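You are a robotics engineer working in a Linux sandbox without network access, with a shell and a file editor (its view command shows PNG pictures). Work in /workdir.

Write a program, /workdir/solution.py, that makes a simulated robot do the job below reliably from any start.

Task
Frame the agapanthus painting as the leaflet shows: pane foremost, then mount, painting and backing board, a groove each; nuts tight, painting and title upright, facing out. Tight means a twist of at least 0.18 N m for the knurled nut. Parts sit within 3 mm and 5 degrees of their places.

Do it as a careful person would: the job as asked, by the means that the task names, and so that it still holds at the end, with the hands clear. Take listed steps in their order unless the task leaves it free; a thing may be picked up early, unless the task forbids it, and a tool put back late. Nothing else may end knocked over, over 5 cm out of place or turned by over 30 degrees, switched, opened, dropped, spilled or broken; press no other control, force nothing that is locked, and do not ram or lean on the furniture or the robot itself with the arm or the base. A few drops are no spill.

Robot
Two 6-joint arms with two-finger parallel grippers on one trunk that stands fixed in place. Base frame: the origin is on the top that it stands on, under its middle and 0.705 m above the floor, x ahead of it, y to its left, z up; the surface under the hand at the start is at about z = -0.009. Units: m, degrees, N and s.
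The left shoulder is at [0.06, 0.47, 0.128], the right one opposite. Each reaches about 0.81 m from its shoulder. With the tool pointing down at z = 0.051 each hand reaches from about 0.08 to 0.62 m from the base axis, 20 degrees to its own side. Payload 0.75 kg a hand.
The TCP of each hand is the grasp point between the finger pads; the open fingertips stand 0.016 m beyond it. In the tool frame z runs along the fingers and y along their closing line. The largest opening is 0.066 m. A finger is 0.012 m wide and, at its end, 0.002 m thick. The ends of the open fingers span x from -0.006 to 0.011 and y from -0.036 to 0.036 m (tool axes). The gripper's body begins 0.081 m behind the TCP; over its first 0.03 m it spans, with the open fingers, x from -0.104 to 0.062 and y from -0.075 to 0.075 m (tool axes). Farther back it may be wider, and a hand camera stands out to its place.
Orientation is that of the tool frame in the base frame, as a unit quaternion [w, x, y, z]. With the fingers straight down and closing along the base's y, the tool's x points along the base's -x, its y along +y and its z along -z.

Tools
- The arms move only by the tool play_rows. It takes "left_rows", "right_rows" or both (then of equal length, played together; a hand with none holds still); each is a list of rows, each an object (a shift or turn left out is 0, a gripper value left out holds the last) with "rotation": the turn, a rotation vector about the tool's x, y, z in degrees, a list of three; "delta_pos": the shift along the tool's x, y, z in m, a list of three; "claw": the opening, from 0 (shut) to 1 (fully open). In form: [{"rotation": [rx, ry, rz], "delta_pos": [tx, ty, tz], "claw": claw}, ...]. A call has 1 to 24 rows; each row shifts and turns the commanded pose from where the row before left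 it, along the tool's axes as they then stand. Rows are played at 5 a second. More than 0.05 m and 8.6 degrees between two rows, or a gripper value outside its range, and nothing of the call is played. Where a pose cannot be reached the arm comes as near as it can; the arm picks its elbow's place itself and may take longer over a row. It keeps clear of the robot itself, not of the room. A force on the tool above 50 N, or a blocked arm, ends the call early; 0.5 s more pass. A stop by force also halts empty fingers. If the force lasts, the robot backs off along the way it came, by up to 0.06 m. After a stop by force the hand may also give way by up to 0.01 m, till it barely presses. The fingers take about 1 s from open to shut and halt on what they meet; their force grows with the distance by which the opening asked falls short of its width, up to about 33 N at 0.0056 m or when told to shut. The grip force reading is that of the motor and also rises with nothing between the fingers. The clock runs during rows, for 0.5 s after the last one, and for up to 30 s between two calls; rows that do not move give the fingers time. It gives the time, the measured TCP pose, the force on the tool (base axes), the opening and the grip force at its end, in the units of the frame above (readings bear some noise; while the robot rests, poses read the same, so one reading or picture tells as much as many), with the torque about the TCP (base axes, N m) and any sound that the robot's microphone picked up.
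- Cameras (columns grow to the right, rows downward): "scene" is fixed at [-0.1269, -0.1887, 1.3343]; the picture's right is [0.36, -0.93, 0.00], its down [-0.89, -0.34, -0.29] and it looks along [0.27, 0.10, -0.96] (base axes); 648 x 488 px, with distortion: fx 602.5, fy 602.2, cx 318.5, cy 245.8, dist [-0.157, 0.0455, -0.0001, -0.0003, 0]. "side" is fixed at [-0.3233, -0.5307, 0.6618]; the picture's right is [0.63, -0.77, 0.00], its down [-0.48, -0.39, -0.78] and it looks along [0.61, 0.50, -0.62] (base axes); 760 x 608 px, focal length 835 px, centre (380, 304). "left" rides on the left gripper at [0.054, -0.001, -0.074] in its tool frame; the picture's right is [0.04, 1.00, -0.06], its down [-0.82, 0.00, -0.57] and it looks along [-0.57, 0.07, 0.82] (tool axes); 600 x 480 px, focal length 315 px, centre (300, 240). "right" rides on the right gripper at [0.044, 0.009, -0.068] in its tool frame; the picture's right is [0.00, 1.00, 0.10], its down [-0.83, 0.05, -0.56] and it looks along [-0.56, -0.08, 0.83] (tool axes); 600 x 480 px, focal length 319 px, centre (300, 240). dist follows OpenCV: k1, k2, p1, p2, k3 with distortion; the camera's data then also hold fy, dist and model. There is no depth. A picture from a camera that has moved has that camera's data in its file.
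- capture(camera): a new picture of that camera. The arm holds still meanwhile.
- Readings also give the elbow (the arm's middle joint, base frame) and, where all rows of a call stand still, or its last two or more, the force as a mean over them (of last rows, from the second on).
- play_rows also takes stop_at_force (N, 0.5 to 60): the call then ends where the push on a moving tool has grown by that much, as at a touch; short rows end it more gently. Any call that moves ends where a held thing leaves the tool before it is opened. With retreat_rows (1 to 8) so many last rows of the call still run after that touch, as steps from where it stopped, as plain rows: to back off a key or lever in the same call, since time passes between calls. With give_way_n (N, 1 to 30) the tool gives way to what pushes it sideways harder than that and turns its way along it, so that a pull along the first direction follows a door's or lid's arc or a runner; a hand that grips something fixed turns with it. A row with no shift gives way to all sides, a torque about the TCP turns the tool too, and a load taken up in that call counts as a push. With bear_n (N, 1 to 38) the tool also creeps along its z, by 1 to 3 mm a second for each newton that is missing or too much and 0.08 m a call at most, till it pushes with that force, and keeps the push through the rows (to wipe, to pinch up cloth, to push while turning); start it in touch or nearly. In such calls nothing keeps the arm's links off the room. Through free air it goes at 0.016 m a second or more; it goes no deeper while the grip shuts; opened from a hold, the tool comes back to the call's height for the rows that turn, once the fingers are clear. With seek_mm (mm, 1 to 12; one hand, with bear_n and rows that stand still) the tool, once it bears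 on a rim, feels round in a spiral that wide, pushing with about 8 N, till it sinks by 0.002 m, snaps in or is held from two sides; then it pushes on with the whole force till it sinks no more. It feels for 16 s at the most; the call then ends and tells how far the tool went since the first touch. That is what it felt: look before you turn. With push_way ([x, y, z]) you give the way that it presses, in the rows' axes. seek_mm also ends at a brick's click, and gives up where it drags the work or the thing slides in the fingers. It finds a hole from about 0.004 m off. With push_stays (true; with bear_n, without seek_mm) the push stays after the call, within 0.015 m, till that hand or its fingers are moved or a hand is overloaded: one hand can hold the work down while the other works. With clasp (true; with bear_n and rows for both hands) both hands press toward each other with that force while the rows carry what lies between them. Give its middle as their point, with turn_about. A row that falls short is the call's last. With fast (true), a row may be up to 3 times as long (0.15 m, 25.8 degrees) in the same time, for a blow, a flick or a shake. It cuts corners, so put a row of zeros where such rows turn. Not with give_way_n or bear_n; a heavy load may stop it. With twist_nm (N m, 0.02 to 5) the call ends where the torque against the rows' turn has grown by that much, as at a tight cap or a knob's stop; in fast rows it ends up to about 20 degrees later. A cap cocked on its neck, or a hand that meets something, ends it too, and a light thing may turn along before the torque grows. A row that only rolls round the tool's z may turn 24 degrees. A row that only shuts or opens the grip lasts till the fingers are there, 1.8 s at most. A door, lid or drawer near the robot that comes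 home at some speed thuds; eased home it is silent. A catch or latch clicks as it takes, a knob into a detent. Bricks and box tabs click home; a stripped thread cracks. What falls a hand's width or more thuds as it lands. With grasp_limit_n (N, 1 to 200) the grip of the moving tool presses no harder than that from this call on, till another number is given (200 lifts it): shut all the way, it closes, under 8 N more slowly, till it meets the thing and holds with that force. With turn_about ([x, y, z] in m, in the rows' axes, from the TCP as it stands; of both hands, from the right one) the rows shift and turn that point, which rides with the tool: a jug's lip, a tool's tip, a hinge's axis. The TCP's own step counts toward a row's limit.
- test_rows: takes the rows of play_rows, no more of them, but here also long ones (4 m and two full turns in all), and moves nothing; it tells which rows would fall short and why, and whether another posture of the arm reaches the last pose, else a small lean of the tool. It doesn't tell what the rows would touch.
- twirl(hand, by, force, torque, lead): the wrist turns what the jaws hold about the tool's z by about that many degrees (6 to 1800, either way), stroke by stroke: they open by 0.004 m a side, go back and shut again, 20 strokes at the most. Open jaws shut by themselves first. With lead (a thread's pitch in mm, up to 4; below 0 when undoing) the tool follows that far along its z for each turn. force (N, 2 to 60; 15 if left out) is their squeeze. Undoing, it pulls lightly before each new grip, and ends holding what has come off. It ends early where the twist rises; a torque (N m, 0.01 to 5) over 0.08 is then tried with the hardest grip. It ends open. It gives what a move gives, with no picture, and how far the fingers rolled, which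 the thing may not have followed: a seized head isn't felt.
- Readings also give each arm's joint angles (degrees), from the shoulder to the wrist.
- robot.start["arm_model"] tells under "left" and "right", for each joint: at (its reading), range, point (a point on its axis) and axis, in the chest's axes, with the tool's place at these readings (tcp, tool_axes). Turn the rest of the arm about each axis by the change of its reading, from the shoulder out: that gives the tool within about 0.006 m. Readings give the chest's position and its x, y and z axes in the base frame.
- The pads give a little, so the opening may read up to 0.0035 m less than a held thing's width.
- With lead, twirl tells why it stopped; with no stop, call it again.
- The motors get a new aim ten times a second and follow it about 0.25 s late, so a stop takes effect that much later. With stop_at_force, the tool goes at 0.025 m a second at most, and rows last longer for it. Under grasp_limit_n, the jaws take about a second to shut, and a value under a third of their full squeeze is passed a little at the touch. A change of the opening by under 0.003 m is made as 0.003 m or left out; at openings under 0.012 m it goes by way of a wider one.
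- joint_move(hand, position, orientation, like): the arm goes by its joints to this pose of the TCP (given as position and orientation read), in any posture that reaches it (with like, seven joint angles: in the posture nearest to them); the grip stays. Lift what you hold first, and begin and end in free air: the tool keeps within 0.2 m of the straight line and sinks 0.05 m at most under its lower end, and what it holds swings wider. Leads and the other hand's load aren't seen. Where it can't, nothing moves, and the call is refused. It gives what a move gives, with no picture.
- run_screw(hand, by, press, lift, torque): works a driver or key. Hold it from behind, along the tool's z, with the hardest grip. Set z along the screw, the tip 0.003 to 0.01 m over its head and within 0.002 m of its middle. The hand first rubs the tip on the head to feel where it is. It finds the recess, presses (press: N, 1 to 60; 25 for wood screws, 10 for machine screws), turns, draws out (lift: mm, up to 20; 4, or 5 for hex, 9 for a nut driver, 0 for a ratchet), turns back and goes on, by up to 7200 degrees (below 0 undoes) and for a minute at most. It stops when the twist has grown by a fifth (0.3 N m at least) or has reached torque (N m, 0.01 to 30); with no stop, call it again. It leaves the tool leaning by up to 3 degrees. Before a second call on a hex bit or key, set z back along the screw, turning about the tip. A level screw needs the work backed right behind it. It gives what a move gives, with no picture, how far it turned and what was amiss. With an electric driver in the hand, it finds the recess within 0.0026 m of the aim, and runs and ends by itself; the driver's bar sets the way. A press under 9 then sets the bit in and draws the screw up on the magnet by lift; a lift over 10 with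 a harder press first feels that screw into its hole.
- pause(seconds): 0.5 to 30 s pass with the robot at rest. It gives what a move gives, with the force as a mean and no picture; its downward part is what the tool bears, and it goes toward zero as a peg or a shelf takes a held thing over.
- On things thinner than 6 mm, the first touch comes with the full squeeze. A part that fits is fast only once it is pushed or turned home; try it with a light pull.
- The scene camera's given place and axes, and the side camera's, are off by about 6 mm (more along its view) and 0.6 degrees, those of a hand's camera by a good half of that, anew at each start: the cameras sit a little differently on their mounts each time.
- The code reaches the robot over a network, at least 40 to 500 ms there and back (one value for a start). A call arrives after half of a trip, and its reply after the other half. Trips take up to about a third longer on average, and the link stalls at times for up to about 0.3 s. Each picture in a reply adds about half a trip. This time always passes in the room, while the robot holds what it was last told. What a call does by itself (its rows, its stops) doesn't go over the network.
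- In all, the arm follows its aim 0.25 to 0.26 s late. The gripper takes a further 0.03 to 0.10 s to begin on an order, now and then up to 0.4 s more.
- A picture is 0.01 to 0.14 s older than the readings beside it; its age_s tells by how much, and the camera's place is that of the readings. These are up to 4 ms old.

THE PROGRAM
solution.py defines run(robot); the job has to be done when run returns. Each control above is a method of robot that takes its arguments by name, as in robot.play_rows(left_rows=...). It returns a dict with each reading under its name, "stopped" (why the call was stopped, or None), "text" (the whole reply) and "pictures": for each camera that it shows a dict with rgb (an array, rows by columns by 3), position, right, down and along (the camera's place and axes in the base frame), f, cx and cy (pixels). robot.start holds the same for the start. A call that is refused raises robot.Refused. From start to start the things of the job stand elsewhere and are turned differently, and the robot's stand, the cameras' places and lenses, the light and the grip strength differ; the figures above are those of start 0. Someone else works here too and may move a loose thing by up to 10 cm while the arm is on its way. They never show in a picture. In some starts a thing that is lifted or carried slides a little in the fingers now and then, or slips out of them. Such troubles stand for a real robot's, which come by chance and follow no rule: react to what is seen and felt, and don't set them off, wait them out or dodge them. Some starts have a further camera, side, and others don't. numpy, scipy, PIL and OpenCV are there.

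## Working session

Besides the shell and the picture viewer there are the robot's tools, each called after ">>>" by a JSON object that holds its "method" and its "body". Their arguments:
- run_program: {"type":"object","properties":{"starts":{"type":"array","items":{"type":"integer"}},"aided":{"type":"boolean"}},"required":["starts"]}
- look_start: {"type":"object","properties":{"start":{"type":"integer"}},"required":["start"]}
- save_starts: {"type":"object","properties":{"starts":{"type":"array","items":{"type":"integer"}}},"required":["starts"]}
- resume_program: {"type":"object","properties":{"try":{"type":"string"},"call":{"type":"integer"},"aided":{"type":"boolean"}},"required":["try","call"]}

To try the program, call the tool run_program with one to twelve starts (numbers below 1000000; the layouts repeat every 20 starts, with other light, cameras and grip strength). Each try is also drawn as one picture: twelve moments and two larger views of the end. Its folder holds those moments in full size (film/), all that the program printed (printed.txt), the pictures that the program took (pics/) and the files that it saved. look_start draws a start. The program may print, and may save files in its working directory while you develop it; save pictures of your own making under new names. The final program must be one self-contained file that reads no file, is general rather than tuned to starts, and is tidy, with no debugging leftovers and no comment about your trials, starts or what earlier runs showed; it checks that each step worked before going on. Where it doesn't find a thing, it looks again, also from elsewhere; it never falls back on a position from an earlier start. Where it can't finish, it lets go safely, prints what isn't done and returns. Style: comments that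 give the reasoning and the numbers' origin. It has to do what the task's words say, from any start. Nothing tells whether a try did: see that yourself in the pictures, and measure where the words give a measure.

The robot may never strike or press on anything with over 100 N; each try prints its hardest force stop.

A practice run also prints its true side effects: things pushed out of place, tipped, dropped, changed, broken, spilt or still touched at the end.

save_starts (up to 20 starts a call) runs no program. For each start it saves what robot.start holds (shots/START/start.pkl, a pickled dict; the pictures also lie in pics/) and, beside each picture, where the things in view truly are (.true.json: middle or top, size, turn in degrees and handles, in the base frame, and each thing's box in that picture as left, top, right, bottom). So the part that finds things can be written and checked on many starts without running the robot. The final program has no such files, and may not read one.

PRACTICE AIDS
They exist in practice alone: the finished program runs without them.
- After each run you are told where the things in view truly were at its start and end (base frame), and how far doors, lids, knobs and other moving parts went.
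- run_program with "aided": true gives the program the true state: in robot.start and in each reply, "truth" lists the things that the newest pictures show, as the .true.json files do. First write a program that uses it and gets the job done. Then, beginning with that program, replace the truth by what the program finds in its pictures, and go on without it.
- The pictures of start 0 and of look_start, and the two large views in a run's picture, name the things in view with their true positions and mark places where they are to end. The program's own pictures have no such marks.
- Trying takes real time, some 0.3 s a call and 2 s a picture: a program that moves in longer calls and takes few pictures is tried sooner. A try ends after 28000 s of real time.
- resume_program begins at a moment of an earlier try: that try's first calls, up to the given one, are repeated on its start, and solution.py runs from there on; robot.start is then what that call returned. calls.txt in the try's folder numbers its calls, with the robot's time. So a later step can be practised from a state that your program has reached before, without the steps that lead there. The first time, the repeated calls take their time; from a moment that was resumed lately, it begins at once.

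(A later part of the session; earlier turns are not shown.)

```bash
cd /workdir && cat src/e_arm.py src/f_find.py
```

```text
# ----------------------------------------------------------------------------------- arms

# Friction and sag: a joint's reading less its command, after it has moved up or down its range,
# and what the shoulder adds to that with the arm stretched out (measured in free moves).
LAG = {1: np.array([-0.15, -0.2, -0.1, -0.12, -0.11, -0.13]) * DEG,
       -1: np.array([0.15, 0.77, 0.8, 0.12, 0.32, 0.18]) * DEG}
SHOULDER_LAG = {1: 0.55 * DEG, -1: 2.25 * DEG}
SCATTER = np.array([0.1, 0.13, 0.13, 0.2, 0.2, 0.2]) * DEG      # of where a moved joint sticks
TRAVEL_GAP = 25 * MM        # a fast move strays by up to 10 mm and cuts its corners
SHIFT_LIMIT, TURN_LIMIT, ROLL_LIMIT = 0.049, 8.4 * DEG, 23 * DEG    # just inside a row's limits
ROW_SHIFT, ROW_TURN = 0.026, 5 * DEG    # the pace of travel
WOBBLE = spread(0.25, 0.06)             # what the arm's error model leaves unexplained


def loads(q):
    """The weight on shoulder, elbow and wrist, as shares of that with the arm stretched out."""
    fore = np.sin(q[..., 1] + q[..., 2])
    hand = np.sin(q[..., 1] + q[..., 2] + q[..., 4])
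    return np.stack([0.6 * np.sin(q[..., 1] + 0.2) + 0.4 * fore, fore, hand], -1)


class Room:
    """Boxes and balls to keep clear of, above the table."""

    def __init__(self, boxes, balls, floor):
        self.boxes = [(inv(pose), np.array(half)) for pose, half in boxes]
        self.balls, self.floor = balls, floor

    def gaps(self, centres, radii, floor=True):
        """The clearance of each of these balls."""
        flat = centres.reshape(-1, 3)
        least = flat[:, Z] - (self.floor if floor else -1)
        for into, half in self.boxes:
            outside = np.maximum(np.abs(carry(into, flat)) - half, 0)
            least = np.minimum(least, np.sqrt(np.einsum('ij,ij->i', outside, outside)))
        for others, sizes in self.balls:
            squares = (flat ** 2).sum(1)[:, None] - 2 * flat @ others.T + (others ** 2).sum(1)
            least = np.minimum(least, (np.sqrt(np.maximum(squares, 0)) - sizes).min(1))
        return least.reshape(centres.shape[:-1]) - radii

    def hides(self, eye, points):
        """Whether something stands between eye and each of the points."""
        hidden = np.zeros(len(points), bool)
        for into, half in self.boxes:
            hidden |= ray_hits(carry(into, eye), carry(into, points), np.array([[-half, half]]))
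        for centres, radii in self.balls:
            ways = points - eye
            shares = np.clip((centres - eye) @ ways.T / (ways ** 2).sum(1), 0, 1)
            apart = norm(eye + shares[..., None] * ways - centres[:, None], axis=2)
            hidden |= (apart < radii[:, None]).any(0)
        return hidden


class Arm:
    """One arm. q holds its joint angles as read; poses are the true ones, as estimated."""

    def __init__(self, bench, side):
        self.bench, self.side, self.estimate = bench, side, bench.estimate
        start = bench.robot.start
        self.signs = np.where([1, 0, 0, 1, 0, 1], -SIDE[side], 1)
        self.foot = Body(self.estimate, deviations=spread(3, 0.5))
        self.offset_slot = self.estimate.unknowns(np.array([0.4, 0.6, 0.8, 2.2, 1.5, 2.2]) * DEG)
        self.sag_slot = self.estimate.unknowns(np.array([0.3, 0.5, 0.2]) * DEG)
        self.wobble_slot = self.estimate.unknowns(WOBBLE)
        self.q = self.joints_read(start)
        self.read(start)
        mount = inv(tool_at(side, self.q)) @ camera_pose(start['pictures'][side])
        self.camera = Body(self.estimate, self, mount, spread(4, 0.35))
        self.lag = {way: lag.copy() for way, lag in LAG.items()}
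        self.lose_command()

    def joints_read(self, reply):
        """The angles are given to 0.1 degrees; the tool's position pins them down further."""
        q = np.delete(reply[self.side + '_joint angles'], 2) * DEG * self.signs
        axes = Rotation.from_quat(np.roll(reply[self.side + '_orientation'], -1))
        given = from_vector(np.r_[reply[self.side + '_position'], axes.as_rotvec()])
        trials = tool_at(self.side, q + 1e-3 * np.vstack([np.zeros(6), np.eye(6)]))
        misses = to_vector(inv(given) @ trials) / spread(0.1, 0.05)
        slopes = (misses[1:] - misses[0]).T
        return q - 1e-3 * np.linalg.solve(np.eye(6) + slopes.T @ slopes, slopes.T @ misses[0])

    def read(self, reply):
        q = self.joints_read(reply)
        self.estimate.fade(self.wobble_slot, np.exp(-norm(q - self.q) / (30 * DEG)), WOBBLE)
        self.q, self.opening = q, reply[self.side + '_gripper_width']
        self.twist = -tool_at(self.side, q)[:3, Z] @ reply[self.side + '_moment']

    def lose_command(self):
        """After a stop, the robot's next row starts from about where the arm is."""
        self.command, self.command_known = self.q.copy(), False

    def regain_command(self):
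        """Rows are relative, so an error in their start would grow with the way. This names
        the start outright, without moving; it is for free air only."""
        if self.command_known:
            return
        self.lag = {way: lag.copy() for way, lag in LAG.items()}
        q = self.q - self.lags(self.q, 0)
        tool = tool_at(self.side, q)
        try:
            reply = self.bench.call(
                'joint_move', hand=self.side, position=tool[:3, 3].tolist(),
                orientation=np.roll(Rotation.from_matrix(tool[:3, :3]).as_quat(), 1).tolist(),
                like=np.insert(q * self.signs / DEG, 2, 0).tolist())
        except self.bench.robot.Refused:
            return
        if not reply['stopped']:
            self.command, self.command_known = q, True

    # The error model: each joint's zero is off, and three joints give under their load.

    def joint_errors(self, q, x):
        return x[..., self.offset_slot] + (x[..., self.sag_slot] * loads(q)) @ np.eye(6)[[1, 2, 4]]

    def pose_at(self, q, x=None):
        x = self.estimate.x if x is None else x
        return (self.foot.pose(x) @ tool_at(self.side, q + self.joint_errors(q, x))
                @ from_vector(x[..., self.wobble_slot]))

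    def pose(self, x=None):
        return self.pose_at(self.q, x)

    def doubt(self):
        """The deviation of the tool's place against the things; it shrinks with every picture."""
        anchor = next(iter(self.bench.known()), self.bench.table)
        slopes = self.estimate.slopes(lambda x: (inv(anchor.pose(x)) @ self.pose(x))[..., :3, 3])[1]
        return min(norm(slopes) / 3 ** 0.5, 10 * MM)

    def joints(self, tool):
        x = self.estimate.x
        wobble = from_vector(x[self.wobble_slot])
        q = joints_for(self.side, inv(self.foot.pose()) @ tool @ inv(wobble))
        return q - self.joint_errors(q - self.joint_errors(q, x), x)

    # Keeping clear.

    def load(self):
        return next(iter(self.bench.riders(self)), None)

    def tool_balls(self, opening=None, load=None, in_hand=None):
        """Balls that cover the hand and what it holds, now or as given."""
        balls = hand_balls(self.opening if opening is None else opening)
        if opening is None and self.load():
            load, in_hand = self.load(), self.load().on_parent()
        if load:
            size = self.estimate.size()
            edges = np.array(block(*zip(load.shape.low * size, load.shape.high * size)))
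            points = np.vstack([np.linspace(a, b, 2 + int(norm(a - b) / 0.02)) for a, b in edges])
            points = np.unique(points, axis=0)
            balls = np.vstack([balls, np.c_[carry(in_hand, points), np.full(len(points), MM)]])
        return balls

    def balls(self, q=None, on_tool=None):
        q = self.q if q is None else q
        centres, radii = arm_balls(self.side, q + self.joint_errors(q, self.estimate.x),
                                   self.tool_balls() if on_tool is None else on_tool)
        return carry(self.foot.pose(), centres), radii

    def gap(self, q, room, on_tool=None):
        return room.gaps(*self.balls(q, on_tool)).min(-1)

    def route(self, goal):
        """Postures to pass on a clear way to goal, or None: straight, or by one or two detours."""
        room, on_tool = self.bench.room(self), self.tool_balls()
        ends = np.array([self.q, goal])
        end_balls = self.balls(ends, on_tool)
        end_gaps, least_room = room.gaps(*end_balls), min(joint_room(ends).min(), 0) - DEG
        levers = np.array([0.5, 0.5, 0.4, 0.25, 0.25, 0.12])

        def clear(q):
            # At the ends a ball may be closer to things than it should come on the way.
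            centres, radii = self.balls(q, on_tool)
            allowed = (end_gaps - 2 * MM + 0.15 * norm(centres[:, None] - end_balls[0], axis=3))
            enough = room.gaps(centres, radii) > np.minimum(TRAVEL_GAP, allowed.min(1))
            return enough.all(1) & (joint_room(q) >= least_room)

        def free(a, b):
            way = np.linspace(a, b, 3 + int(np.abs(a - b) @ levers / 0.02))
            return clear(way[2::5]).all() and clear(way).all()

        if free(self.q, goal):
            return [goal]
        random = np.random.default_rng(0)
        vias = self.q + random.uniform(-0.2, 1.2, (1200, 1)).clip(0, 1) * (goal - self.q)
        vias += (random.normal([0, -0.7, 0, 0, 0, 0], 1, vias.shape) / levers
                 * random.uniform(0.02, 0.16, (len(vias), 1)))
        vias = vias[clear(vias)]
        vias = vias[norm((vias[:, None] - ends) * levers, axis=2).sum(1).argsort()]
        from_start, to_goal = [], []
        for via in vias[::2]:
            first, second = free(self.q, via), free(via, goal)
            if first and second:
                return [via, goal]
            from_start += [via] * int(first)
            to_goal += [via] * int(second)
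        pairs = itertools.product(from_start[:-16:-1], to_goal[:-16:-1])
        return next(([a, b, goal] for a, b in pairs if free(a, b)), None)

    # Moving.

    def lags(self, q, ways):
        """Each joint's lag when it moves up (1) or down (-1); for 0, the middle between them."""
        stretch = loads(q)[..., :1] * np.eye(6)[1]
        return sum((self.lag[way] + SHOULDER_LAG[way] * stretch) * (1 + way * ways) / 2
                   for way in (1, -1))

    def send(self, commands, opening=None, **options):
        """Play joint commands as rows. Gives why the call was stopped, or None."""
        commands = np.vstack([self.command, commands, commands[-1:], commands[-1:]])  # to rest
        while True:
            tools = tool_at(self.side, commands)
            steps = to_vector(inv(tools[:-1]) @ tools[1:]).round(9)
            turns = np.where(steps[:, :5].any(1), TURN_LIMIT, ROLL_LIMIT)
            long = np.flatnonzero((norm(steps[:, :3], axis=1) > SHIFT_LIMIT)
                                  | (norm(steps[:, 3:], axis=1) > turns))
            if not long.size:
                break
            commands = np.insert(commands, long + 1, (commands[long] + commands[long + 1]) / 2, 0)
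        rows = [{'delta_pos': step[:3].tolist(), 'rotation': (step[3:] / DEG).tolist()}
                for step in steps]
        if opening is not None:
            rows[0]['claw'] = min(opening / MAX_OPENING, 1.0)
        for first in range(0, len(rows), 24):
            reply = self.bench.call('play_rows', **{self.side + '_rows': rows[first:first + 24]},
                                    **options)
            if reply['stopped']:
                self.lose_command()
                return reply['stopped']
        self.command = commands[-1]
        return None

    def follow(self, path, learn=True, **options):
        """Pass through postures, leading each joint by its lag. A joint that is to stay is
        commanded to the middle of its friction band. In free air the lags are learnt anew."""
        path = np.atleast_2d(path)
        steps = np.diff(np.vstack([self.q, path]), axis=0)
        ways = np.sign(steps) * (np.abs(steps) > 1e-5)
        stopped = self.send(path - self.lags(path, ways), **options)
        if learn and not stopped:
            miss = np.clip(self.q - path[-1], -DEG, DEG) * np.abs(ways[-1])
            for way in (1, -1):
                self.lag[way] += np.where(ways[-1] == way, 0.6, 0.2) * miss
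        return stopped

    def glide(self, tool, step=12 * MM, **options):
        """Move the tool in a straight line, which the caller has checked."""
        path = self.joints(between(self.pose(), tool, step))
        if joint_room(path).min() < min(joint_room(self.q), 0) - 2.5 * DEG:
            raise Trouble(f'the {self.side} arm does not reach along a straight move')
        return self.follow(path, **options)

    def travel(self, goal, opening=None):
        """Go to a posture through free air."""
        corners = self.route(goal)
        if corners is None:
            raise Trouble(f'the {self.side} arm finds no clear way')
        self.regain_command()
        path = [self.q]
        for corner in corners:
            tools = tool_at(self.side, np.linspace(path[-1], corner, 21))
            steps = to_vector(inv(tools[:-1]) @ tools[1:]) * 20
            count = max(norm(steps[:, :3], axis=1).max() / ROW_SHIFT,
                        norm(steps[:, 3:], axis=1).max() / ROW_TURN,
                        np.abs(corner - path[-1]).max() / (8 * DEG))
            shares = np.linspace(0, 1, int(count) + 2)[1:]
            shares = np.insert(shares, -1, 1 - shares[0] / 3)       # ease into each corner
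            path += list(path[-1] + shares[:, None] * (corner - path[-1]))
        stopped = self.follow(path[1:], opening=opening)
        if stopped:
            raise Trouble(f'the {self.side} arm was stopped on its way: {stopped}')

    def settle(self, goal, tolerance, work=np.eye(4), tries=25):
        """Bring the pose work (on the tool) to goal, within a tolerance in goal's axes.

        Each joint that is moved sticks again some way off, so only the fewest are moved that
        are expected to pay, again and again until the readings are right.
        """
        subsets = [np.array(chosen) for chosen in itertools.product((0, 1), repeat=6)][1:]
        for attempt in range(tries + 1):
            trials = self.pose_at(self.q + 1e-4 * np.vstack([np.zeros(6), np.eye(6)]))
            misses = to_vector(inv(goal) @ trials @ work) / tolerance
            miss, slopes = misses[0], (misses[1:] - misses[0]).T / 1e-4
            if np.abs(miss).max() < 1 + 0.5 * attempt / tries:
                return True
            if attempt == tries:
                return False
            steps = [-np.linalg.lstsq(slopes * chosen, miss, rcond=1e-9)[0] for chosen in subsets]
            costs = [(((miss + slopes @ step) ** 2 + 0.5 * (slopes * SCATTER) ** 2 @ chosen) ** 2).sum()
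                     + 1e3 * (np.abs(miss + slopes @ step).max() > 0.8)
                     for step, chosen in zip(steps, subsets)]
            step = steps[np.argmin(costs)]
            count = 1 + int(np.abs(step).max() / DEG)
            stopped = self.follow(self.q + np.arange(1, count + 1)[:, None] / count * step)
            if stopped:
                raise Trouble(f'the {self.side} arm was stopped while aiming: {stopped}')

    def roll(self, angle, **options):
        """Turn the last joint alone to this angle."""
        path = np.tile(self.q, (2 + int(abs(angle - self.q[5]) / (20 * DEG)), 1))
        path[:, 5] = np.linspace(self.q[5], angle, len(path))
        return self.follow(path, learn=False, **options)

    def grip(self, opening, force=200):
        """Move the fingers alone; they have arrived when this returns."""
        rows = {self.side + '_rows': [{'claw': min(opening / MAX_OPENING, 1.0)}, {}, {}]}
        if self.bench.call('play_rows', grasp_limit_n=force, **rows)['stopped']:
            self.lose_command()

    def holds(self, width):
        """Whether the fingers stand as on a thing so wide; the pads give, so they read less."""
        width = width * self.estimate.size()[X]
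        return max(width - 5 * MM, 0.9 * MM) < self.opening < width + 2.5 * MM


# -------------------------------------------------------------------------------- finding

def within(u, v, half_u, half_v):
    return (np.abs(u) < half_u) & (np.abs(v) < half_v)


def ramp(value, start, end):
    return np.clip((value - start) / (end - start), 0, 1)


class TopView:
    """A picture laid onto the level of the low parts' tops, for finding things by colour.

    Colours are taken relative to the table's, which cancels the light and the camera's cast.
    Cells that are hidden by what is already known count as unseen.
    """

    CELL = 3 * MM

    def __init__(self, bench, picture, height=16 * MM):
        self.table = bench.table.pose()[Z, 3]
        xs, ys = np.arange(-0.07, 0.75, self.CELL), np.arange(-0.6, 0.6, self.CELL)
        self.points = np.stack(np.broadcast_arrays(xs[:, None], ys, self.table + height), -1)
        colours, seen = picture.colours(self.points)
        known = Room(bench.boxes(), [], self.table)
        seen[seen] = ~known.hides(picture.camera.pose()[:3, 3], self.points[seen])
        logs = np.log(colours + 8)
        red, green, blue = np.moveaxis(logs - np.median(logs[seen | ~seen.any()], axis=0), -1, 0)
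        self.seen, self.light = seen, (red + green + blue) / 3
        warmth = np.maximum(red - blue, 1.3 * (red - green))
        self.wood = seen * ramp(warmth, 0.08, 0.18)
        self.blue = seen * ramp(blue - red, 0.3, 0.5)
        self.brass = seen * ramp(green - blue, 0.15, 0.55)
        self.slate = seen * ramp(self.light, -0.3, -0.5) * ramp(warmth, 0.18, 0.08)

    def matches(self, layers, yaws, least, count=3, reach=130):
        """The best places, as poses on the table, of a pattern that scores at least so much.

        A layer is (weight, map, region); a region is a test on a thing's own X and Y in mm.
        """
        span = np.arange(-(reach // 3), reach // 3 + 1) * self.CELL / MM
        x, y = span[:, None], span
        scores = []
        for yaw in yaws:
            u, v = x * np.cos(yaw) + y * np.sin(yaw), y * np.cos(yaw) - x * np.sin(yaw)
            kernels = [region(u, v).astype('f') for _, _, region in layers]
            scores.append(sum(cv2.filter2D(cells.astype('f'), -1, weight * kernel / kernel.sum(),
                                           borderType=cv2.BORDER_CONSTANT)
                              for (weight, cells, _), kernel in zip(layers, kernels)))
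        best, best_yaw, poses = np.max(scores, 0), np.argmax(scores, 0), []
        while len(poses) < count and best.max() >= least:
            cell = np.unravel_index(best.argmax(), best.shape)
            poses.append(shift(*self.points[cell][:2], self.table) @ turn(Z, yaws[best_yaw[cell]]))
            best[norm(self.points - self.points[cell], axis=2) < 0.012] = -1
        return poses

    def candidates(self, thing):
        """Likely poses of a standing thing; the edge fit has the last word."""
        def slab(cells, half_u, half_v, rim=12):
            return [(1, cells, lambda u, v: within(u, v, half_u, half_v)),
                    (-1, cells, lambda u, v: (within(u, v, half_u + rim, half_v + rim)
                                              & ~within(u, v, half_u, half_v)))]

        yaws = np.arange(-180, 0, 4) * DEG      # a half turn, with the front toward the robot
        if thing.name == 'frame':
            return self.matches(slab(self.slate + self.wood, 107, 46) + [
                (1, self.slate, lambda u, v: within(u, np.abs(v) - 35, 100, 9)),
                (1, self.wood, lambda u, v: within(u, v, 85, 14))], yaws, 1.2, 6)
        if thing.name in RACKS:
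            own_half = self.points[..., Y] * SIDE[thing.name.split()[0]] > -0.04
            return self.matches(slab((self.wood + self.blue) * own_half, 85, 59), yaws, 0.35, 12)
        if thing.name == 'holder':
            return self.matches(slab(self.wood, 44, 12, 8), yaws, 0.4, 5)
        if thing.name == 'rail':
            return self.matches(slab(self.wood, 90, 18), yaws, 0.4, 6)
        return self.matches([(1, self.brass, lambda u, v: np.hypot(u, v) < 12),
                             (-1, self.brass, lambda u, v: np.abs(np.hypot(u, v) - 21) < 4)],
                            [0], 0.25, 6, 30)

    def leaflet(self):
        """The pose of the leaflet's lower edge, or None: 0.4 m of bright paper that rises from
        its shadow on the table, with a dark panel printed above its right half."""
        ahead, behind = np.roll(self.light, 1, 0), np.roll(self.light, -1, 0)
        bare = np.roll(self.seen & (self.wood < 0.5) & (self.light > -0.45), 3, 0)
        step = ramp(behind - ahead, 0.03, 0.15) * (behind > -0.2) * bare
        found = self.matches([(1, step, lambda u, v: within(u, v, 200, 3)),
                              (0.5, self.seen & (self.light < -0.4),
                               lambda u, v: within(u - 100, v - 50, 75, 25))],
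                             np.arange(-125, -55) * DEG, 0.55, 1, 230)
        return found[0] if found else None
```

```bash
cd /workdir && cat src/g_bench.py src/h_survey.py
```

```text
# ---------------------------------------------------------------------------------- bench

# The robot's own stand, as (middle, half size): the mast's foot, the mast, the arms' feet.
FIXTURES = [((0, 0, 0.04), (0.056, 0.056, 0.065)), ((-0.1, 0, 0.4), (0.125, 0.03, 0.3)),
            ((0.0, 0.47, 0.03), (0.145, 0.11, 0.05)), ((0.0, -0.47, 0.03), (0.145, 0.11, 0.05))]
# The arms stay over the table: beyond its far edge and its ends stand a wall and furniture.
FIXTURES += [((0.95, 0, 0.5), (0.2, 1, 0.5)), ((0.3, 0.93, 0.3), (1, 0.2, 0.3)),
             ((0.3, -0.93, 0.3), (1, 0.2, 0.3))]
NUDGED = spread((5, 5, 0.05), (0.02, 0.02, 3))      # a loose thing that may have been touched
IN_SLOT = spread((1.5, 0.8, 0.3), (3, 0.1, 0.4))    # a plate leans in its slot either way
STOCK = {'left rack': [('pane', -RACK_SLOT_Y, RACK_FLOOR), ('painting', RACK_SLOT_Y, RACK_FLOOR)],
         'right rack': [('mount', -RACK_SLOT_Y, RACK_FLOOR),
                        ('backing board', RACK_SLOT_Y, RACK_FLOOR)],
         'holder': [('title', 0, HOLDER_FLOOR)]}


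class Bench:
    """The robot, its cameras and all that is known of the things before it."""

    def __init__(self, robot):
        self.robot, self.estimate = robot, Estimate()
        self.table = Body(self.estimate, None, shift(z=-0.005), spread((0, 0, 6), 0))
        self.things = {name: Thing(self.estimate, name) for name in SHAPES}
        self.frame = self.things['frame']
        self.arms = {side: Arm(self, side) for side in SIDE}
        self.cameras = {side: arm.camera for side, arm in self.arms.items()}
        self.cameras['scene'] = Body(self.estimate, None,
                                     camera_pose(robot.start['pictures']['scene']),
                                     spread((5, 5, 12), 0.5))
        self.leaflet = None     # the pose of its lower edge

    def call(self, control, **arguments):
        reply = getattr(self.robot, control)(**arguments)
        for arm in self.arms.values():
            arm.read(reply)
        return reply

    def other(self, arm):
        return next(other for other in self.arms.values() if other is not arm)

    def riders(self, body):
        return [thing for thing in self.things.values() if thing.parent is body]

    def known(self):
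        def placed(body):
            return placed(body.parent) if isinstance(body, Thing) else body is not None

        return [thing for thing in self.things.values() if placed(thing)]

    def boxes(self, without=()):
        """(pose, half size) of the leaflet and of all known things."""
        boxes = []
        if self.leaflet is not None:    # up to 0.47 m wide and 0.29 m high, leaning some 20 degrees
            boxes.append((self.leaflet @ turn(X, -17 * DEG) @ shift(0, 0.09, 0.1), (0.25, 0.1, 0.21)))
        for thing in self.known():
            if thing not in without:
                pose = thing.pose()
                boxes += [(pose @ shift(*(low + high) / 2), (high - low) / 2)
                          for low, high in thing.shape.boxes * self.estimate.size()]
        return boxes

    def room(self, arm=None, without=()):
        """What stands in the way; for a given arm, the other arm too."""
        boxes = [(shift(*middle), half) for middle, half in FIXTURES]
        boxes += self.boxes([*without, arm and arm.load()])
        if not all(self.things[name].parent for name in ('frame',) + RACKS):
            boxes.append((shift(0.35, 0, 0), (0.3, 0.36, 0.175)))   # a tall thing may be anywhere
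        if self.leaflet is None:
            far = max([0.38] + [thing.middle()[X] for thing in self.known()]) + 0.08
            boxes.append((shift(far) @ turn(Y, 17 * DEG) @ shift(0.1, 0, 0.1), (0.1, 0.6, 0.21)))
        return Room(boxes, [self.other(arm).balls()] if arm else [], self.table.pose()[Z, 3])

    # Going places.

    def park(self, arm):
        """Draw the arm in beside the work, out of the scene camera's and the other arm's way."""
        q = np.array([25 * SIDE[arm.side], -32, 105, 0, 95, 0]) * DEG
        if np.abs(arm.q - q).max() > 4 * DEG:
            arm.travel(q)

    def go(self, arm, q, opening=None):
        """Travel to a posture; the other arm makes way if it has to."""
        other = self.other(arm)
        if arm.gap(q, Room([], [other.balls()], -1)) < TRAVEL_GAP or arm.route(q) is None:
            self.park(other)
        arm.travel(q, opening)

    def viewpoints(self, arm, target, distances, room):
        """Clear postures in which the hand's camera has target above its fingers, and the
        camera's pose in each."""
        random, count = np.random.default_rng(0), 4000
        tools = (pointing_down(random.uniform(-180, 180, count) * DEG,
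                               random.uniform(-50, 95, count) * DEG)
                 @ turn(X, random.normal(0, 20 * DEG, count)))
        ahead = random.uniform(*distances, (count, 1, 1)) * [0, -0.2, 0.98]
        tools[:, :3, 3] = target - carry(tools @ arm.camera.on_parent(), ahead)[:, 0]
        postures = arm.joints(tools)
        postures = postures[joint_room(postures) > 3 * DEG]
        postures = postures[arm.gap(postures, room) > TRAVEL_GAP + 3 * arm.doubt()]
        return postures, arm.pose_at(postures) @ arm.camera.on_parent()

    def go_to_any(self, arm, postures, costs):
        """Travel to the cheapest of these postures that can be got to; gives its index or None."""
        for index in np.argsort(costs)[:15:3]:
            if np.isfinite(costs[index]) and arm.route(postures[index]) is not None:
                arm.travel(postures[index], None if arm.load() else MAX_OPENING)
                return index
        return None

    # Looking.

    def picture(self, camera):
        data = self.robot.capture(camera=camera)['pictures'][camera]
        balls = [arm.balls(on_tool=hand_balls(arm.opening)) for arm in self.arms.values()]
        return Picture(data, self.cameras[camera], [np.concatenate(part) for part in zip(*balls)])

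    def look(self, *cameras):
        """Take pictures and fit all known things to them."""
        look, known = Look(self.estimate, [self.picture(name) for name in cameras]), self.known()
        look.align([thing for thing in known
                    if not thing.shape.clear and not isinstance(thing.parent, Arm)], known)
        for thing in sorted(known, key=lambda thing: (
                thing.parent is not self.table, thing.shape.clear,
                -sum(marks.count for marks in look.marks([thing], ())))):
            look.follow(thing, known)
        return look

    def stand_at(self, thing, picture, pose):
        """Put a thing on the table where a top view of this picture has it."""
        thing.put(self.table, NUDGED, lambda x: self.table.pose(x) @ inv(self.table.pose()) @ pose)
        thing.loosen(spread((40, 40, 0), (0, 0, 5)))
        ends = np.array([[thing.shape.low[X], 0, 0.016], [thing.shape.high[X], 0, 0.016]])
        seen = carry(picture.view(thing), ends)

        def moved(x):
            pixels = picture.project(carry(picture.view(thing, x), ends)) - picture.project(seen)
            return pixels.reshape(x.shape[:-1] + (4,))

        doubt = 4 * MM + 0.05 * thing.shape.high[X]
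        self.estimate.constrain(moved, np.full(4, doubt * picture.focal[X] / seen[:, Z].mean()))
        # A stand comes with its plates; which sheet is which is told later, from nearby.
        for name, y, z in STOCK.get(thing.name, ()):
            self.stand_in(self.things[name], thing, y, z)

    def slot_darkness(self, picture, y):
        """How much darker than its banks the frame's base is where the title's slot would be."""
        points = np.stack(np.meshgrid(np.linspace(-22, 22, 12), y + np.array([-7, -1, 0, 1, 7]),
                                      BASE_TOP), -1)[:, :, 0] * MM
        colours, seen = picture.colours(carry(self.frame.stretched(), points))
        eye = inv(picture.view(self.frame))[:3, 3]
        if seen.mean() < 0.8 or ray_hits(eye, points[2], self.frame.shape.boxes).any():
            return 0.15         # halfway between a plain base and a slot
        grey = np.median(colours.mean(2), axis=1) + 1
        return 1 - grey[1:4].min() / grey[[0, 4]].min()

    def find(self, thing, look):
        """Search a whole picture for a thing that stands on the table."""
        picture = look.picture
        riders = self.riders(thing)
        was, thing.parent = heading(thing.pose()), None
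        candidates, room = TopView(self, picture).candidates(thing), Room(self.boxes(), [], -1)
        before = self.estimate.snapshot()

        def attempt(pose):
            self.estimate.restore(before)
            self.stand_at(thing, picture, pose)
            look.fit(thing, self.known())
            stands_free = room.gaps(thing.middle()[None], 0.8 * thing.shape.high[Y])[0] > 0
            return stands_free * (look.fits[thing] or 0)

        qualities = []
        for pose in candidates:
            qualities.append(attempt(pose))
            if qualities[-1] > 0.8:
                break
        if max(qualities, default=0) < GOOD_FIT:
            self.estimate.restore(before)
            thing.parent = None
            return False
        pose = candidates[np.argmax(qualities)]
        attempt(pose)
        # The title's slot tells the frame's front. Once parts are in it, they may hide the slot.
        if thing is self.frame and (
                abs(wrap(heading(pose) - was)) > np.pi / 2 if riders else
                self.slot_darkness(picture, -TITLE_Y) > self.slot_darkness(picture, TITLE_Y)):
            attempt(pose @ turn(Z, np.pi))
        thing.loosen(NUDGED / 2)
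        return True

    def stand_in(self, plate, stand, y, z):
        plate.home = Seat(stand, (0, y, z), mouth=stand.shape.high[Z] / MM - z, slack=IN_SLOT)
        plate.home.receive(plate)


# --------------------------------------------------------------------------------- survey

class Watch:
    """An arm that looks at some points, each time from where that tells most that is new."""

    def __init__(self, arm, points, distances=(0.13, 0.26), keep_clear=(), face=None):
        self.arm, self.points, self.distances = arm, np.array(points), distances
        self.face = face                        # the normal of a plate, not to be seen edge on
        self.keep_clear = list(keep_clear)      # balls: where the other arm is going to be
        self.information = np.tile(np.eye(3) / (2 * MM) ** 2, (len(self.points), 1, 1))

    def move(self):
        """Go to the next viewpoint; tells whether there was one."""
        arm, room = self.arm, self.arm.bench.room(self.arm)
        scene = Room(arm.bench.boxes([arm.bench.other(arm).load()]), list(room.balls), room.floor)
        room.balls += self.keep_clear
        postures, cameras = arm.bench.viewpoints(arm, self.points.mean(0), self.distances, room)
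        if not len(postures):
            return False
        seen = carry(inv(cameras), self.points)
        right, down = seen[..., X] / seen[..., Z], seen[..., Y] / seen[..., Z]
        # The picture is free above the fingers, and between them.
        shown = (np.abs(right) < 0.8) & (np.abs(down + 0.15) < 0.45) & (seen[..., Z] > 0.06)
        shown &= (down < -0.15) | (np.abs(right) < 0.22)
        shown &= ~np.array([scene.hides(camera[:3, 3], self.points) for camera in cameras])
        rays = self.points - cameras[:, None, :3, 3]
        lengths = norm(rays, axis=2)[..., None, None]
        if self.face is not None:
            shown &= np.abs(rays @ self.face) > 0.35 * norm(rays, axis=2)
        across = np.eye(3) - rays[..., None] * rays[..., None, :] / lengths ** 2
        totals = self.information + shown[..., None, None] * across / (lengths / 500) ** 2
        costs = np.sqrt(np.einsum('nkii,i->nk', inv(totals), [1, 1, 0.1])).mean(1) / MM
        costs += 0.04 * norm(postures - arm.q, axis=1)
        index = arm.bench.go_to_any(arm, postures, np.where(shown.any(1), costs, np.inf))
        if index is not None:
            self.information = totals[index]
        return index is not None

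    def looks(self, count):
        """Looks from so many viewpoints, as far as there are any."""
        for _ in range(count):
            if not self.move():
                return
            yield self.arm.bench.look(self.arm.side)


def look_from(arm, way, point, distances):
    """A look at a point, as nearly as may be from that way; None if out of reach."""
    postures, cameras = arm.bench.viewpoints(arm, point, distances, arm.bench.room(arm))
    ways = cameras[:, :3, 3] - point
    costs = norm(ways / norm(ways, axis=1, keepdims=True) - np.divide(way, norm(way)), axis=1)
    if arm.bench.go_to_any(arm, postures, costs + 0.02 * norm(postures - arm.q, axis=1)) is None:
        return None
    return arm.bench.look(arm.side)


def search(bench, things):
    """Find things on the table: by the scene camera, else by going over it with the hands'."""
    for arm in bench.arms.values():
        bench.park(arm)
    look = bench.look('scene')
    if bench.leaflet is None:
        bench.leaflet = TopView(bench, look.picture, 0).leaflet()
    missing = [thing for thing in things if not bench.find(thing, look)]
    for y, x, arm in itertools.product((0.25, 0.07), (0.33, 0.15, 0.48), bench.arms.values()):
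        if missing and not arm.load():
            look = look_from(arm, UP, np.array([x, y * SIDE[arm.side], 0]), (0.28, 0.42))
            missing = [thing for thing in missing if not (look and bench.find(thing, look))]
            bench.park(arm)
    if missing:
        raise Trouble('not to be seen: ' + ', '.join(thing.name for thing in missing))


# How the sheets look against the table, as logarithms: blue over red, red over green (doubled)
# and brightness (a third, as it changes with the shade). The pane is nearly the table itself.
SHEET_LOOKS = {'mount': (0.8, -0.7, -0.33), 'backing board': (-0.33, 0.36, -0.2),
               'painting': (0.1, -0.06, 0.09), 'pane': (0.05, -0.14, -0.1)}


def face_colours(picture, plate, half_x, zs):
    """Logarithms of red, green and blue over a part of a plate's face, less the table's."""
    points = np.stack(np.meshgrid(np.linspace(-half_x, half_x, 60), 0, np.linspace(*zs, 15)), -1)
    colours, seen = picture.colours(carry(plate.stretched(), points.reshape(-1, 3) * MM))
    table = np.median(picture.rgb[np.isinf(picture.robot_depth)], axis=0)
    return np.log((colours[seen] + 8) / (table + 8)).T


def tell_sheets_apart(bench):
    """Seen from over a rack's middle, neither of its sheets hides the other."""
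    slots, looks = [], []
    for arm, name in zip(bench.arms.values(), RACKS):
        rack = bench.things[name]
        look = look_from(arm, UP, rack.middle(), (0.25, 0.32))
        for sheet, y, z in STOCK[name]:
            colours = look and face_colours(look.picture, bench.things[sheet], 72, (91, 102))
            if colours is None or not colours.size:
                raise Trouble(f'the sheets in the {name} cannot be seen')
            red, green, blue = colours
            slots.append((rack, y, z))
            looks.append(np.median([blue - red, 2 * (red - green), colours.mean(0) / 3], axis=1))
    order = min(itertools.permutations(SHEETS),
                key=lambda names: norm(np.subtract([SHEET_LOOKS[name] for name in names], looks)))
    for name, slot in zip(order, slots):
        bench.stand_in(bench.things[name], *slot)


def survey(bench):
    """Find all things, tell the sheets apart and learn the errors of both arms."""
    things = bench.things
    search(bench, [things[name] for name in ('frame',) + RACKS + ('holder', 'rail') + NUTS])
    tell_sheets_apart(bench)
    for arm, rack in zip(bench.arms.values(), RACKS):
        bench.park(bench.other(arm))
        points = [things[rack].at(0, 0, RACK_TOP + 5), bench.frame.at(0, 0, POST_TOP)]
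        list(Watch(arm, [point[:3, 3] for point in points], (0.22, 0.34)).looks(3))
```

```bash
cd /workdir && cat src/i_plan.py src/j_handle.py
```

```text
# ------------------------------------------------------------------------------- planning

LIFT = 45                   # mm: parts are taken from straight above, and lifted so far
NUT_LIFT = 24               # mm: that brings the fingertips over a nut on its stud
WORKABLE, EASY = 0.25, 0.55     # see ease()
SEATED = spread((0.6, 0.4, 2.5), 0.4)   # the play of a part in the frame


class Hold:
    """The ways to grip a kind of part, in mm and degrees: where the fingertips may go (in its
    axes), how the tool may be turned and leant, how wide the part is there, how far its ends
    reach from its middle, and how exactly it has to be aimed."""

    def __init__(self, xs, y, z, yaws, tilts, best_tilt, width, opening, reach=0,
                 tolerance=spread((0.45, 0.55, 1.2), (1.5, 0.6, 0.3)), pad=PAD_MIDDLE):
        xs, yaws, tilts = np.array(list(itertools.product(xs, yaws, tilts)), float).T
        # The fingertip is 9 mm wide; z is meant for its lower corner.
        self.tips = np.c_[xs, y + 0 * xs, z + 4.5 * np.abs(np.sin(tilts * DEG))]
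        self.turns = pointing_down(yaws * DEG, tilts * DEG) @ shift(-pad, 0, -FINGERTIP)
        self.width, self.opening = width * MM, opening * MM
        self.best_tilt, self.reach, self.tolerance = best_tilt, reach, tolerance

    def dislike(self, grasps):
        """Off its middle a part turns in the fingers more easily."""
        xs, tilts = carry(grasps, FINGERTIP * UP)[:, X] / MM, np.arcsin(grasps[:, Z, X]) / DEG
        return 0.25 * (xs / 50) ** 2 + 0.1 * ((tilts - self.best_tilt) / 30) ** 2


# Leant by 35 degrees, the hand's camera looks straight down.
SHEET_HOLD = Hold(range(-45, 46, 15), 0, SHEET_TOP - 24, (0, 180), range(-30, 66, 6), 30,
                  width=3, opening=26, reach=SHEET_X)
NUT_HOLD = Hold([0], 0, 4, range(0, 360, 20), (0, 15, 30, 42, 54), 0, width=2 * NUT_RADIUS,
                opening=46, tolerance=spread((0.5, 0.5, 1.2), (1.5, 1.5, 20)), pad=0)
HOLDS = {
    **dict.fromkeys(SHEETS, SHEET_HOLD), **dict.fromkeys(NUTS, NUT_HOLD),
    'rail': Hold(range(-45, 46, 15), 0, 4, (0, 180), range(-30, 61, 6), 30,
                 width=2 * RAIL_Y, opening=56, reach=STUD_X),
    # Across its faces the gripper's body would meet the frame, so the title is held by its ends.
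    'title': Hold([0], 0, 11.5, (90, 270), range(-60, 61, 3), 39, width=2 * TITLE_X, opening=66,
                  reach=TITLE_X, tolerance=spread((0.5, 0.4, 1.2), (1.5, 1, 0.5))),
    # Dragged by a post's top the frame would tip, so it is held low on a post, from outside.
    'frame': Hold((-72, 72), STUD_Y, 42, (0, 180), range(45, 81, 7), 65,
                  width=POST_Y[1] - POST_Y[0], opening=60),
}


class Seat:
    """A place for a part: a point (mm) of its stand, and a pose from there. Heights above it,
    in mm: where the part enters (0 on the table), is let go, and is clear to be carried."""

    def __init__(self, stand, point=(0, 0, 0), turned=np.eye(4), mouth=0.0, let_go=0.0,
                 clear=LIFT, slack=SEATED):
        self.stand, self.point, self.turned = stand, np.array(point, float), turned
        self.mouth, self.let_go, self.clear, self.slack = mouth, let_go, clear, slack

    def pose(self, height=0.0, x=None):
        offset = self.stand.estimate.scaled(self.point + height * UP, x)
        return self.stand.pose(x) @ offset @ self.turned

    def posture(self, arm, grasp, height):
        """The posture that holds the part so high over its place."""
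        straight = min(height, self.mouth or height)
        pose = self.pose(straight)
        return raised(arm.joints(pose @ grasp), pose[:3, 3], arm.side, (height - straight) * MM)

    def receive(self, thing):
        """Take it that the thing has been let go here."""
        thing.put(self.stand, self.slack, lambda x: self.pose(0, x))

    def miss(self, thing):
        """How far the thing's corners are from their places; a nut may be turned any way."""
        corners = np.array(list(itertools.product(*zip(thing.shape.low, thing.shape.high))))
        corners[:, :2] *= thing.shape is not NUT
        return norm(carry(thing.pose(), corners) - carry(self.pose(), corners), axis=1).max()


def frame_seats(frame, name, end=0):
    """Where a part belongs in the frame; one without a front may go in either way round."""
    either_way = turn(Z, np.array([0, np.pi]))
    if name in SHEETS:
        # The fingers stay above the other sheets, so this one slides the last bit by itself.
        return [Seat(frame, (0, GROOVE_Y[name], GROOVE_FLOOR), turned, POST_TOP - GROOVE_FLOOR, 27,
                     STUD_TOP - GROOVE_FLOOR + 15)
                for turned in either_way[:1 if name == 'painting' else 2]]
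    if name == 'rail':
        return [Seat(frame, (0, STUD_Y, POST_TOP), turned, STUD_TOP - POST_TOP, clear=55)
                for turned in either_way]
    if name == 'title':
        return [Seat(frame, (0, TITLE_Y, TITLE_FLOOR), mouth=BASE_TOP - TITLE_FLOOR, clear=35,
                     slack=spread((0.6, 0.4, 1.5), (3, 0.4, 0.4)))]
    return [Seat(frame, (end * STUD_X, STUD_Y, STUD_TOP - LEAD_IN), turned, LEAD_IN, clear=30)
            for turned in turn(Z, np.arange(0, 360, 40) * DEG)]


def table_seat(bench, pose):
    return Seat(bench.table, turned=shift(*pose[:2, 3]) @ turn(Z, heading(pose)), slack=NUDGED)


def upright(pose):
    return shift(*pose[:3, 3]) @ turn(Z, heading(pose))


def raised(q, point, side, height):
    """The posture that raises a point of the hand by the shoulder joint alone. That is the one
    move that the other joints' sticking does not spoil, and near the frame's top it is plumb."""
    lever = norm(point[:2] - shoulder(side)[:2])
    return q - np.multiply.outer(height / lever, np.eye(6)[1])


def grasps_of(thing):
    """The tool's poses, in the thing's axes, that there are to choose from."""
    if isinstance(thing.parent, Arm):
        return inv(thing.on_parent())[None]
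    return thing.estimate.scaled(HOLDS[thing.name].tips) @ HOLDS[thing.name].turns


def ease(arm, q, opening, room):
    """How well the arm passes each row of postures: 0 at the limit, and 1 with 12 degrees left
    in each joint, 4 mm round the fingers' ends and 20 mm round the rest."""
    result = np.minimum(joint_room(q).min(1) / (12 * DEG), 1)
    result[np.abs(np.diff(q, axis=1)).max((1, 2)) > 40 * DEG] = -9      # a joint would flip over
    gaps = room.gaps(*arm.balls(q[result > 0], hand_balls(opening))).min(1)
    gaps = np.minimum(gaps[:, :TIP_BALLS].min(1) / (4 * MM), gaps[:, TIP_BALLS:].min(1) / (20 * MM))
    result[result > 0] = np.minimum(result[result > 0], gaps)
    return result


def ease_of_taking(bench, thing, pose=None, lift=LIFT):
    """For each arm and grasp, the ease of taking the thing where it is, or at another pose."""
    if pose is None and isinstance(thing.parent, Arm):
        return np.array([[1.0 if arm is thing.parent else -9] for arm in bench.arms.values()])
    pose = upright(thing.pose() if pose is None else pose)
    poses = np.array([shift(z=share * lift * MM) @ pose for share in (0, 0.5, 1)])
    tools, room = poses @ grasps_of(thing)[:, None], bench.room(without=[thing])
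    return np.array([ease(arm, arm.joints(tools), HOLDS[thing.name].opening, room)
                     for arm in bench.arms.values()])


def ease_of_putting(bench, thing, seats):
    """For each seat, arm and grasp, the ease of putting the thing there."""
    grasps, room = grasps_of(thing), bench.room(without=[thing])

    def postures(seat, arm):
        heights = seat.let_go, (seat.let_go + seat.mouth) / 2, seat.mouth, seat.clear
        return np.stack([seat.posture(arm, grasps, height) for height in heights], 1)

    return np.array([[ease(arm, postures(seat, arm), HOLDS[thing.name].opening, room)
                      for arm in bench.arms.values()] for seat in seats])


def ease_of_screwing(bench, nut, seat):
    """For each arm and grasp; the hand has to stand plumb to roll the nut round."""
    plumb = grasps_of(nut)[:, Z, Z] < -0.999
    return np.where(plumb, ease_of_taking(bench, nut, seat.pose(), NUT_LIFT), -9)


class Plan:
    """The best arm, grasp and seat for bringing a thing to one of these seats."""

    def __init__(self, bench, thing, seats):
        self.thing, self.hold, grasps = thing, HOLDS[thing.name], grasps_of(thing)
        taking, putting = ease_of_taking(bench, thing), ease_of_putting(bench, thing, seats)
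        least = np.minimum(taking, putting)
        scores = least + 0.1 * (taking + putting) + (least > WORKABLE) - self.hold.dislike(grasps)
        seat, arm, grasp = best = np.unravel_index(scores.argmax(), scores.shape)
        self.seat, self.arm, self.grasp = seats[seat], list(bench.arms.values())[arm], grasps[grasp]
        self.ease = least[best]


def footprint_gaps(room, thing, poses):
    """The clearance round a thing's lowest part, if it stood at each of these poses."""
    low, high = thing.shape.boxes[0] * thing.estimate.size()
    rim = np.array(outline(*np.c_[low, high][:2], 8 * MM))
    points = np.linspace(rim[:, 0], rim[:, 1], 14).reshape(-1, 3)
    return room.gaps(carry(poses, points), 0, floor=False).min(-1)


def relay_plan(bench, thing, seats):
    """The plan that sets a thing down where a hand can take it anew for its seat, or None."""
    random, room = np.random.default_rng(0), bench.room(without=[thing])
    taking, putting = ease_of_taking(bench, thing), ease_of_putting(bench, thing, seats).max(0)
    spots = [table_seat(bench, shift(x, y) @ turn(Z, yaw))
             for x, y, yaw in random.uniform((0.08, -0.36, -np.pi), (0.5, 0.36, np.pi), (900, 3))]
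    best, best_ease = None, WORKABLE
    for spot in spots:
        if best_ease < 0.8 and footprint_gaps(room, thing, spot.pose()) > 25 * MM:
            there = ease_of_taking(bench, thing, spot.pose())
            least = min(np.minimum(taking, there).max(), np.minimum(there, putting).max())
            if least > best_ease:
                best, best_ease = spot, least
    return best and Plan(bench, thing, [best])


def outlook(bench, thing, seats, least=-np.inf):
    """How easily the thing can be fitted where the frame stands, if that is above least.
    A sheet keeps its grasp all the way; the other parts may be set down and taken anew."""
    result = ease_of_screwing(bench, thing, seats[0]).max() if thing.shape is NUT else 1
    if result > least and thing.parent is not bench.frame:
        taking, putting = ease_of_taking(bench, thing), ease_of_putting(bench, thing, seats[:2])
        if thing.name not in SHEETS:
            taking = taking.max()
        result = min(result, np.minimum(taking, putting).max())
    return result


def drag_tools(poses, grasps):
    """The tool's poses for each grasp: coming on, dragging the frame through poses, going off."""
    tools, off = poses @ grasps[..., None, :, :], shift(z=-LIFT * MM)
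    return np.concatenate([tools[..., :1, :, :] @ off, tools, tools[..., -1:, :, :] @ off], -3)


def drag_plan(bench, thing, seats):
    """The arm, the grasp and the poses for the shortest drag of the frame after which the thing
    is easy to fit, or else for the one that helps most. None if none helps."""
    frame, random = bench.frame, np.random.default_rng(0)
    start, base, grasps = upright(frame.pose()), frame.base, grasps_of(frame)
    grasps = grasps[grasps[:, X, Z] * grasps[:, X, 3] < 0]      # those from outside
    room = bench.room(without=[frame] + bench.riders(frame))
    # A turn counts by how far it moves the frame's ends.
    moves = random.normal(size=(1500, 3))
    moves *= np.linspace(0.015, 0.2, len(moves))[:, None] / norm(moves, axis=1, keepdims=True)
    shares, first_gap = np.linspace(0, 1, 9), footprint_gaps(room, frame, start)
    best, best_outlook = None, outlook(bench, thing, seats) + 0.1
    for x, y, arc in moves:
        poses = np.array([shift(share * x, share * y) @ start @ turn(Z, share * arc / 0.11)
                          for share in shares])
        wanted = np.minimum(first_gap - MM + 15 * MM * shares, 15 * MM)
        if (footprint_gaps(room, frame, poses) < wanted).any():
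            continue
        eases = np.array([ease(arm, arm.joints(drag_tools(poses, grasps)), HOLDS['frame'].opening,
                               room) for arm in bench.arms.values()])
        if eases.max() < WORKABLE + 0.15:
            continue
        frame.base = inv(bench.table.pose()) @ poses[-1] @ inv(start) @ bench.table.pose() @ base
        after, frame.base = outlook(bench, thing, seats, best_outlook), base
        if after > best_outlook:
            arm, grasp = np.unravel_index(eases.argmax(), eases.shape)
            best, best_outlook = (list(bench.arms.values())[arm], grasps[grasp], poses), after + 0.03
            if after > EASY + 0.15:
                break
    return best


# ------------------------------------------------------------------------------- handling

HOVER = 3.0                 # mm over the mouth, while aiming
# How a part may shift when the fingers shut, or slide later: mostly along the pads.
IN_GRIP = spread((2, 0.5, 2.5), (0.8, 3.5, 0.8))


class Transfer:
    """Carries out a plan: takes the thing, brings it over its seat and puts it in."""

    def __init__(self, plan):
        self.arm, self.thing, self.seat = plan.arm, plan.thing, plan.seat
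        self.hold, self.grasp, self.bench = plan.hold, plan.grasp, plan.arm.bench
        self.ends = np.outer((-1, 1), (self.hold.reach, 0, 0)) * MM     # they meet the mouth first
        self.watch = None

    def grasping(self, height):
        """The tool's pose so high over the grasp. A leaning plate is gripped upright."""
        pose, tip = self.thing.pose(), carry(self.grasp, FINGERTIP * UP)
        lean = carry(pose, tip) - carry(upright(pose), tip)
        return shift(*lean + height * MM * UP) @ upright(pose) @ self.grasp

    def check_grip(self):
        """The pads give a little, so the opening reads less than the thing's width."""
        width = self.hold.width * self.bench.estimate.size()[X]
        if not max(width - 5 * MM, MM) < self.arm.opening < width + 2.5 * MM:
            raise Trouble(f'the fingers stand {self.arm.opening / MM:.1f} mm apart, '
                          f'which is not the width of the {self.thing.name}')

    def take(self):
        arm, thing, bench = self.arm, self.thing, self.bench
        bench.go(arm, arm.joints(self.grasping(LIFT)), self.hold.opening)
        if not bench.look(arm.side).confirms(thing):
            LOG('UNCONFIRMED')
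        arm.glide(self.grasping(22))
        arm.settle(self.grasping(22), spread(1.5, 1.5))
        if not bench.look(arm.side).confirms(thing):
            raise Trouble(f'the {thing.name} is not where it was')
        arm.glide(self.grasping(1.5), 6 * MM)
        arm.settle(self.grasping(0), spread(1, 1))
        arm.grip(0)
        LOG('gripped', arm.opening, R.last[arm.side + '_grip_force'])
        self.check_grip()
        thing.put(arm, IN_GRIP, pivot=self.grasp)
        arm.glide(shift(z=LIFT * MM) @ arm.pose(), 6 * MM, learn=False)

    def posture(self, height):
        return self.seat.posture(self.arm, inv(self.thing.on_parent()), height)

    def offsets(self, x=None):
        """Where the part's two ends are, from where they enter the mouth."""
        relative = inv(self.seat.pose(self.seat.mouth, x)) @ self.thing.pose(x)
        return carry(relative, self.ends) - self.ends

    def doubt(self):
        return norm(self.bench.estimate.slopes(lambda x: self.offsets(x)[..., :2])[1], axis=1).max()

    def measure(self):
        """Look with both hands' cameras until the part's place against its seat is sure."""
        self.thing.loosen(IN_GRIP / 5)
        for _ in range(4):
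            look = self.bench.look(*SIDE)
            LOG('   ends', (self.offsets() / MM).ravel(), 'doubt %.2f' % (self.doubt() / MM), 'inhand', to_vector(self.grasp @ self.thing.on_parent()) / spread(1, 1))
            if (self.doubt() < 0.5 * MM and look.confirms(self.thing, 0.7)
                    and look.confirms(self.seat.stand)):
                return
            self.watch.move()
        raise Trouble(f'the {self.thing.name} cannot be made out over its place')

    def hover(self, height, slack=1.0):
        in_hand = self.thing.on_parent()
        goal = self.arm.pose_at(self.posture(self.seat.mouth + height)) @ in_hand
        return self.arm.settle(goal, slack * self.hold.tolerance, in_hand)

    def nod(self, height):
        """Move up or down by the shoulder alone, to so many mm over the mouth."""
        rise = height * MM - self.offsets()[:, Z].mean()
        rises = np.linspace(0, rise, 2 + int(abs(rise) / (8 * MM)))[1:]
        self.arm.follow(raised(self.arm.q, self.thing.pose()[:3, 3], self.arm.side, rises), False)
        LOG('   nod', height, (self.offsets() / MM).ravel())
        return self.offsets()[:, Z].mean() / MM

    def bring(self):
        arm, seat, bench = self.arm, self.seat, self.bench
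        bench.go(arm, self.posture(seat.clear))
        self.check_grip()
        swept = [arm.balls(self.posture(height)) for height in np.linspace(0, seat.clear, 6)]
        half = self.thing.shape.high[Z] / 2 / MM
        points = [carry(seat.pose(seat.mouth + height), self.ends) for height in (0, half)]
        self.watch = Watch(bench.other(arm), np.vstack(points), keep_clear=swept,
                           face=seat.pose()[:3, Y] if self.hold.reach else None)
        self.watch.move()
        self.measure()
        self.nod(10)
        self.hover(9, 2.5)

    def enter(self):
        """Dip into the mouth. The joints stray by about half a millimetre on the way, so the part
        may come down on the rim instead; the soft arm then stays high, pressing a few newtons."""
        for attempt in range(12):
            if attempt % 3 == 2:
                self.watch.move()
            self.hover(HOVER, 1.5)
            self.measure()
            self.hover(HOVER)
            depth = self.nod(-5)
            if -3 < depth < -1:
                depth = self.nod(-7)
            if depth < -3:
                self.nod(-9)
                self.measure()
                if self.offsets()[:, Z].max() < -3 * MM and np.abs(self.offsets()[:, :2]).max() < 3 * MM:
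                    return
            self.nod(HOVER + 1)
            self.thing.loosen(IN_GRIP / 2)
        raise Trouble(f'the {self.thing.name} does not go in')

    def lower(self):
        arm, thing, seat = self.arm, self.thing, self.seat
        stopped = arm.glide(seat.pose(seat.let_go) @ inv(thing.on_parent()), 6 * MM, learn=False)
        LOG('   low', (self.offsets() / MM).ravel())
        if stopped:
            raise Trouble(stopped)
        self.measure()

    def release(self):
        arm, thing, seat = self.arm, self.thing, self.seat
        arm.grip(min(self.hold.width + 14 * MM, MAX_OPENING))
        thing.put(seat.stand, spread((0.6, 0.4, 3), 0.4), lambda x: seat.pose(0, x))
        arm.glide(shift(z=LIFT * MM) @ arm.pose(), 8 * MM, learn=False)
        self.bench.look(*SIDE)
        LOG('   seated', to_vector(inv(seat.pose()) @ thing.pose()) / spread(1, 1))
```

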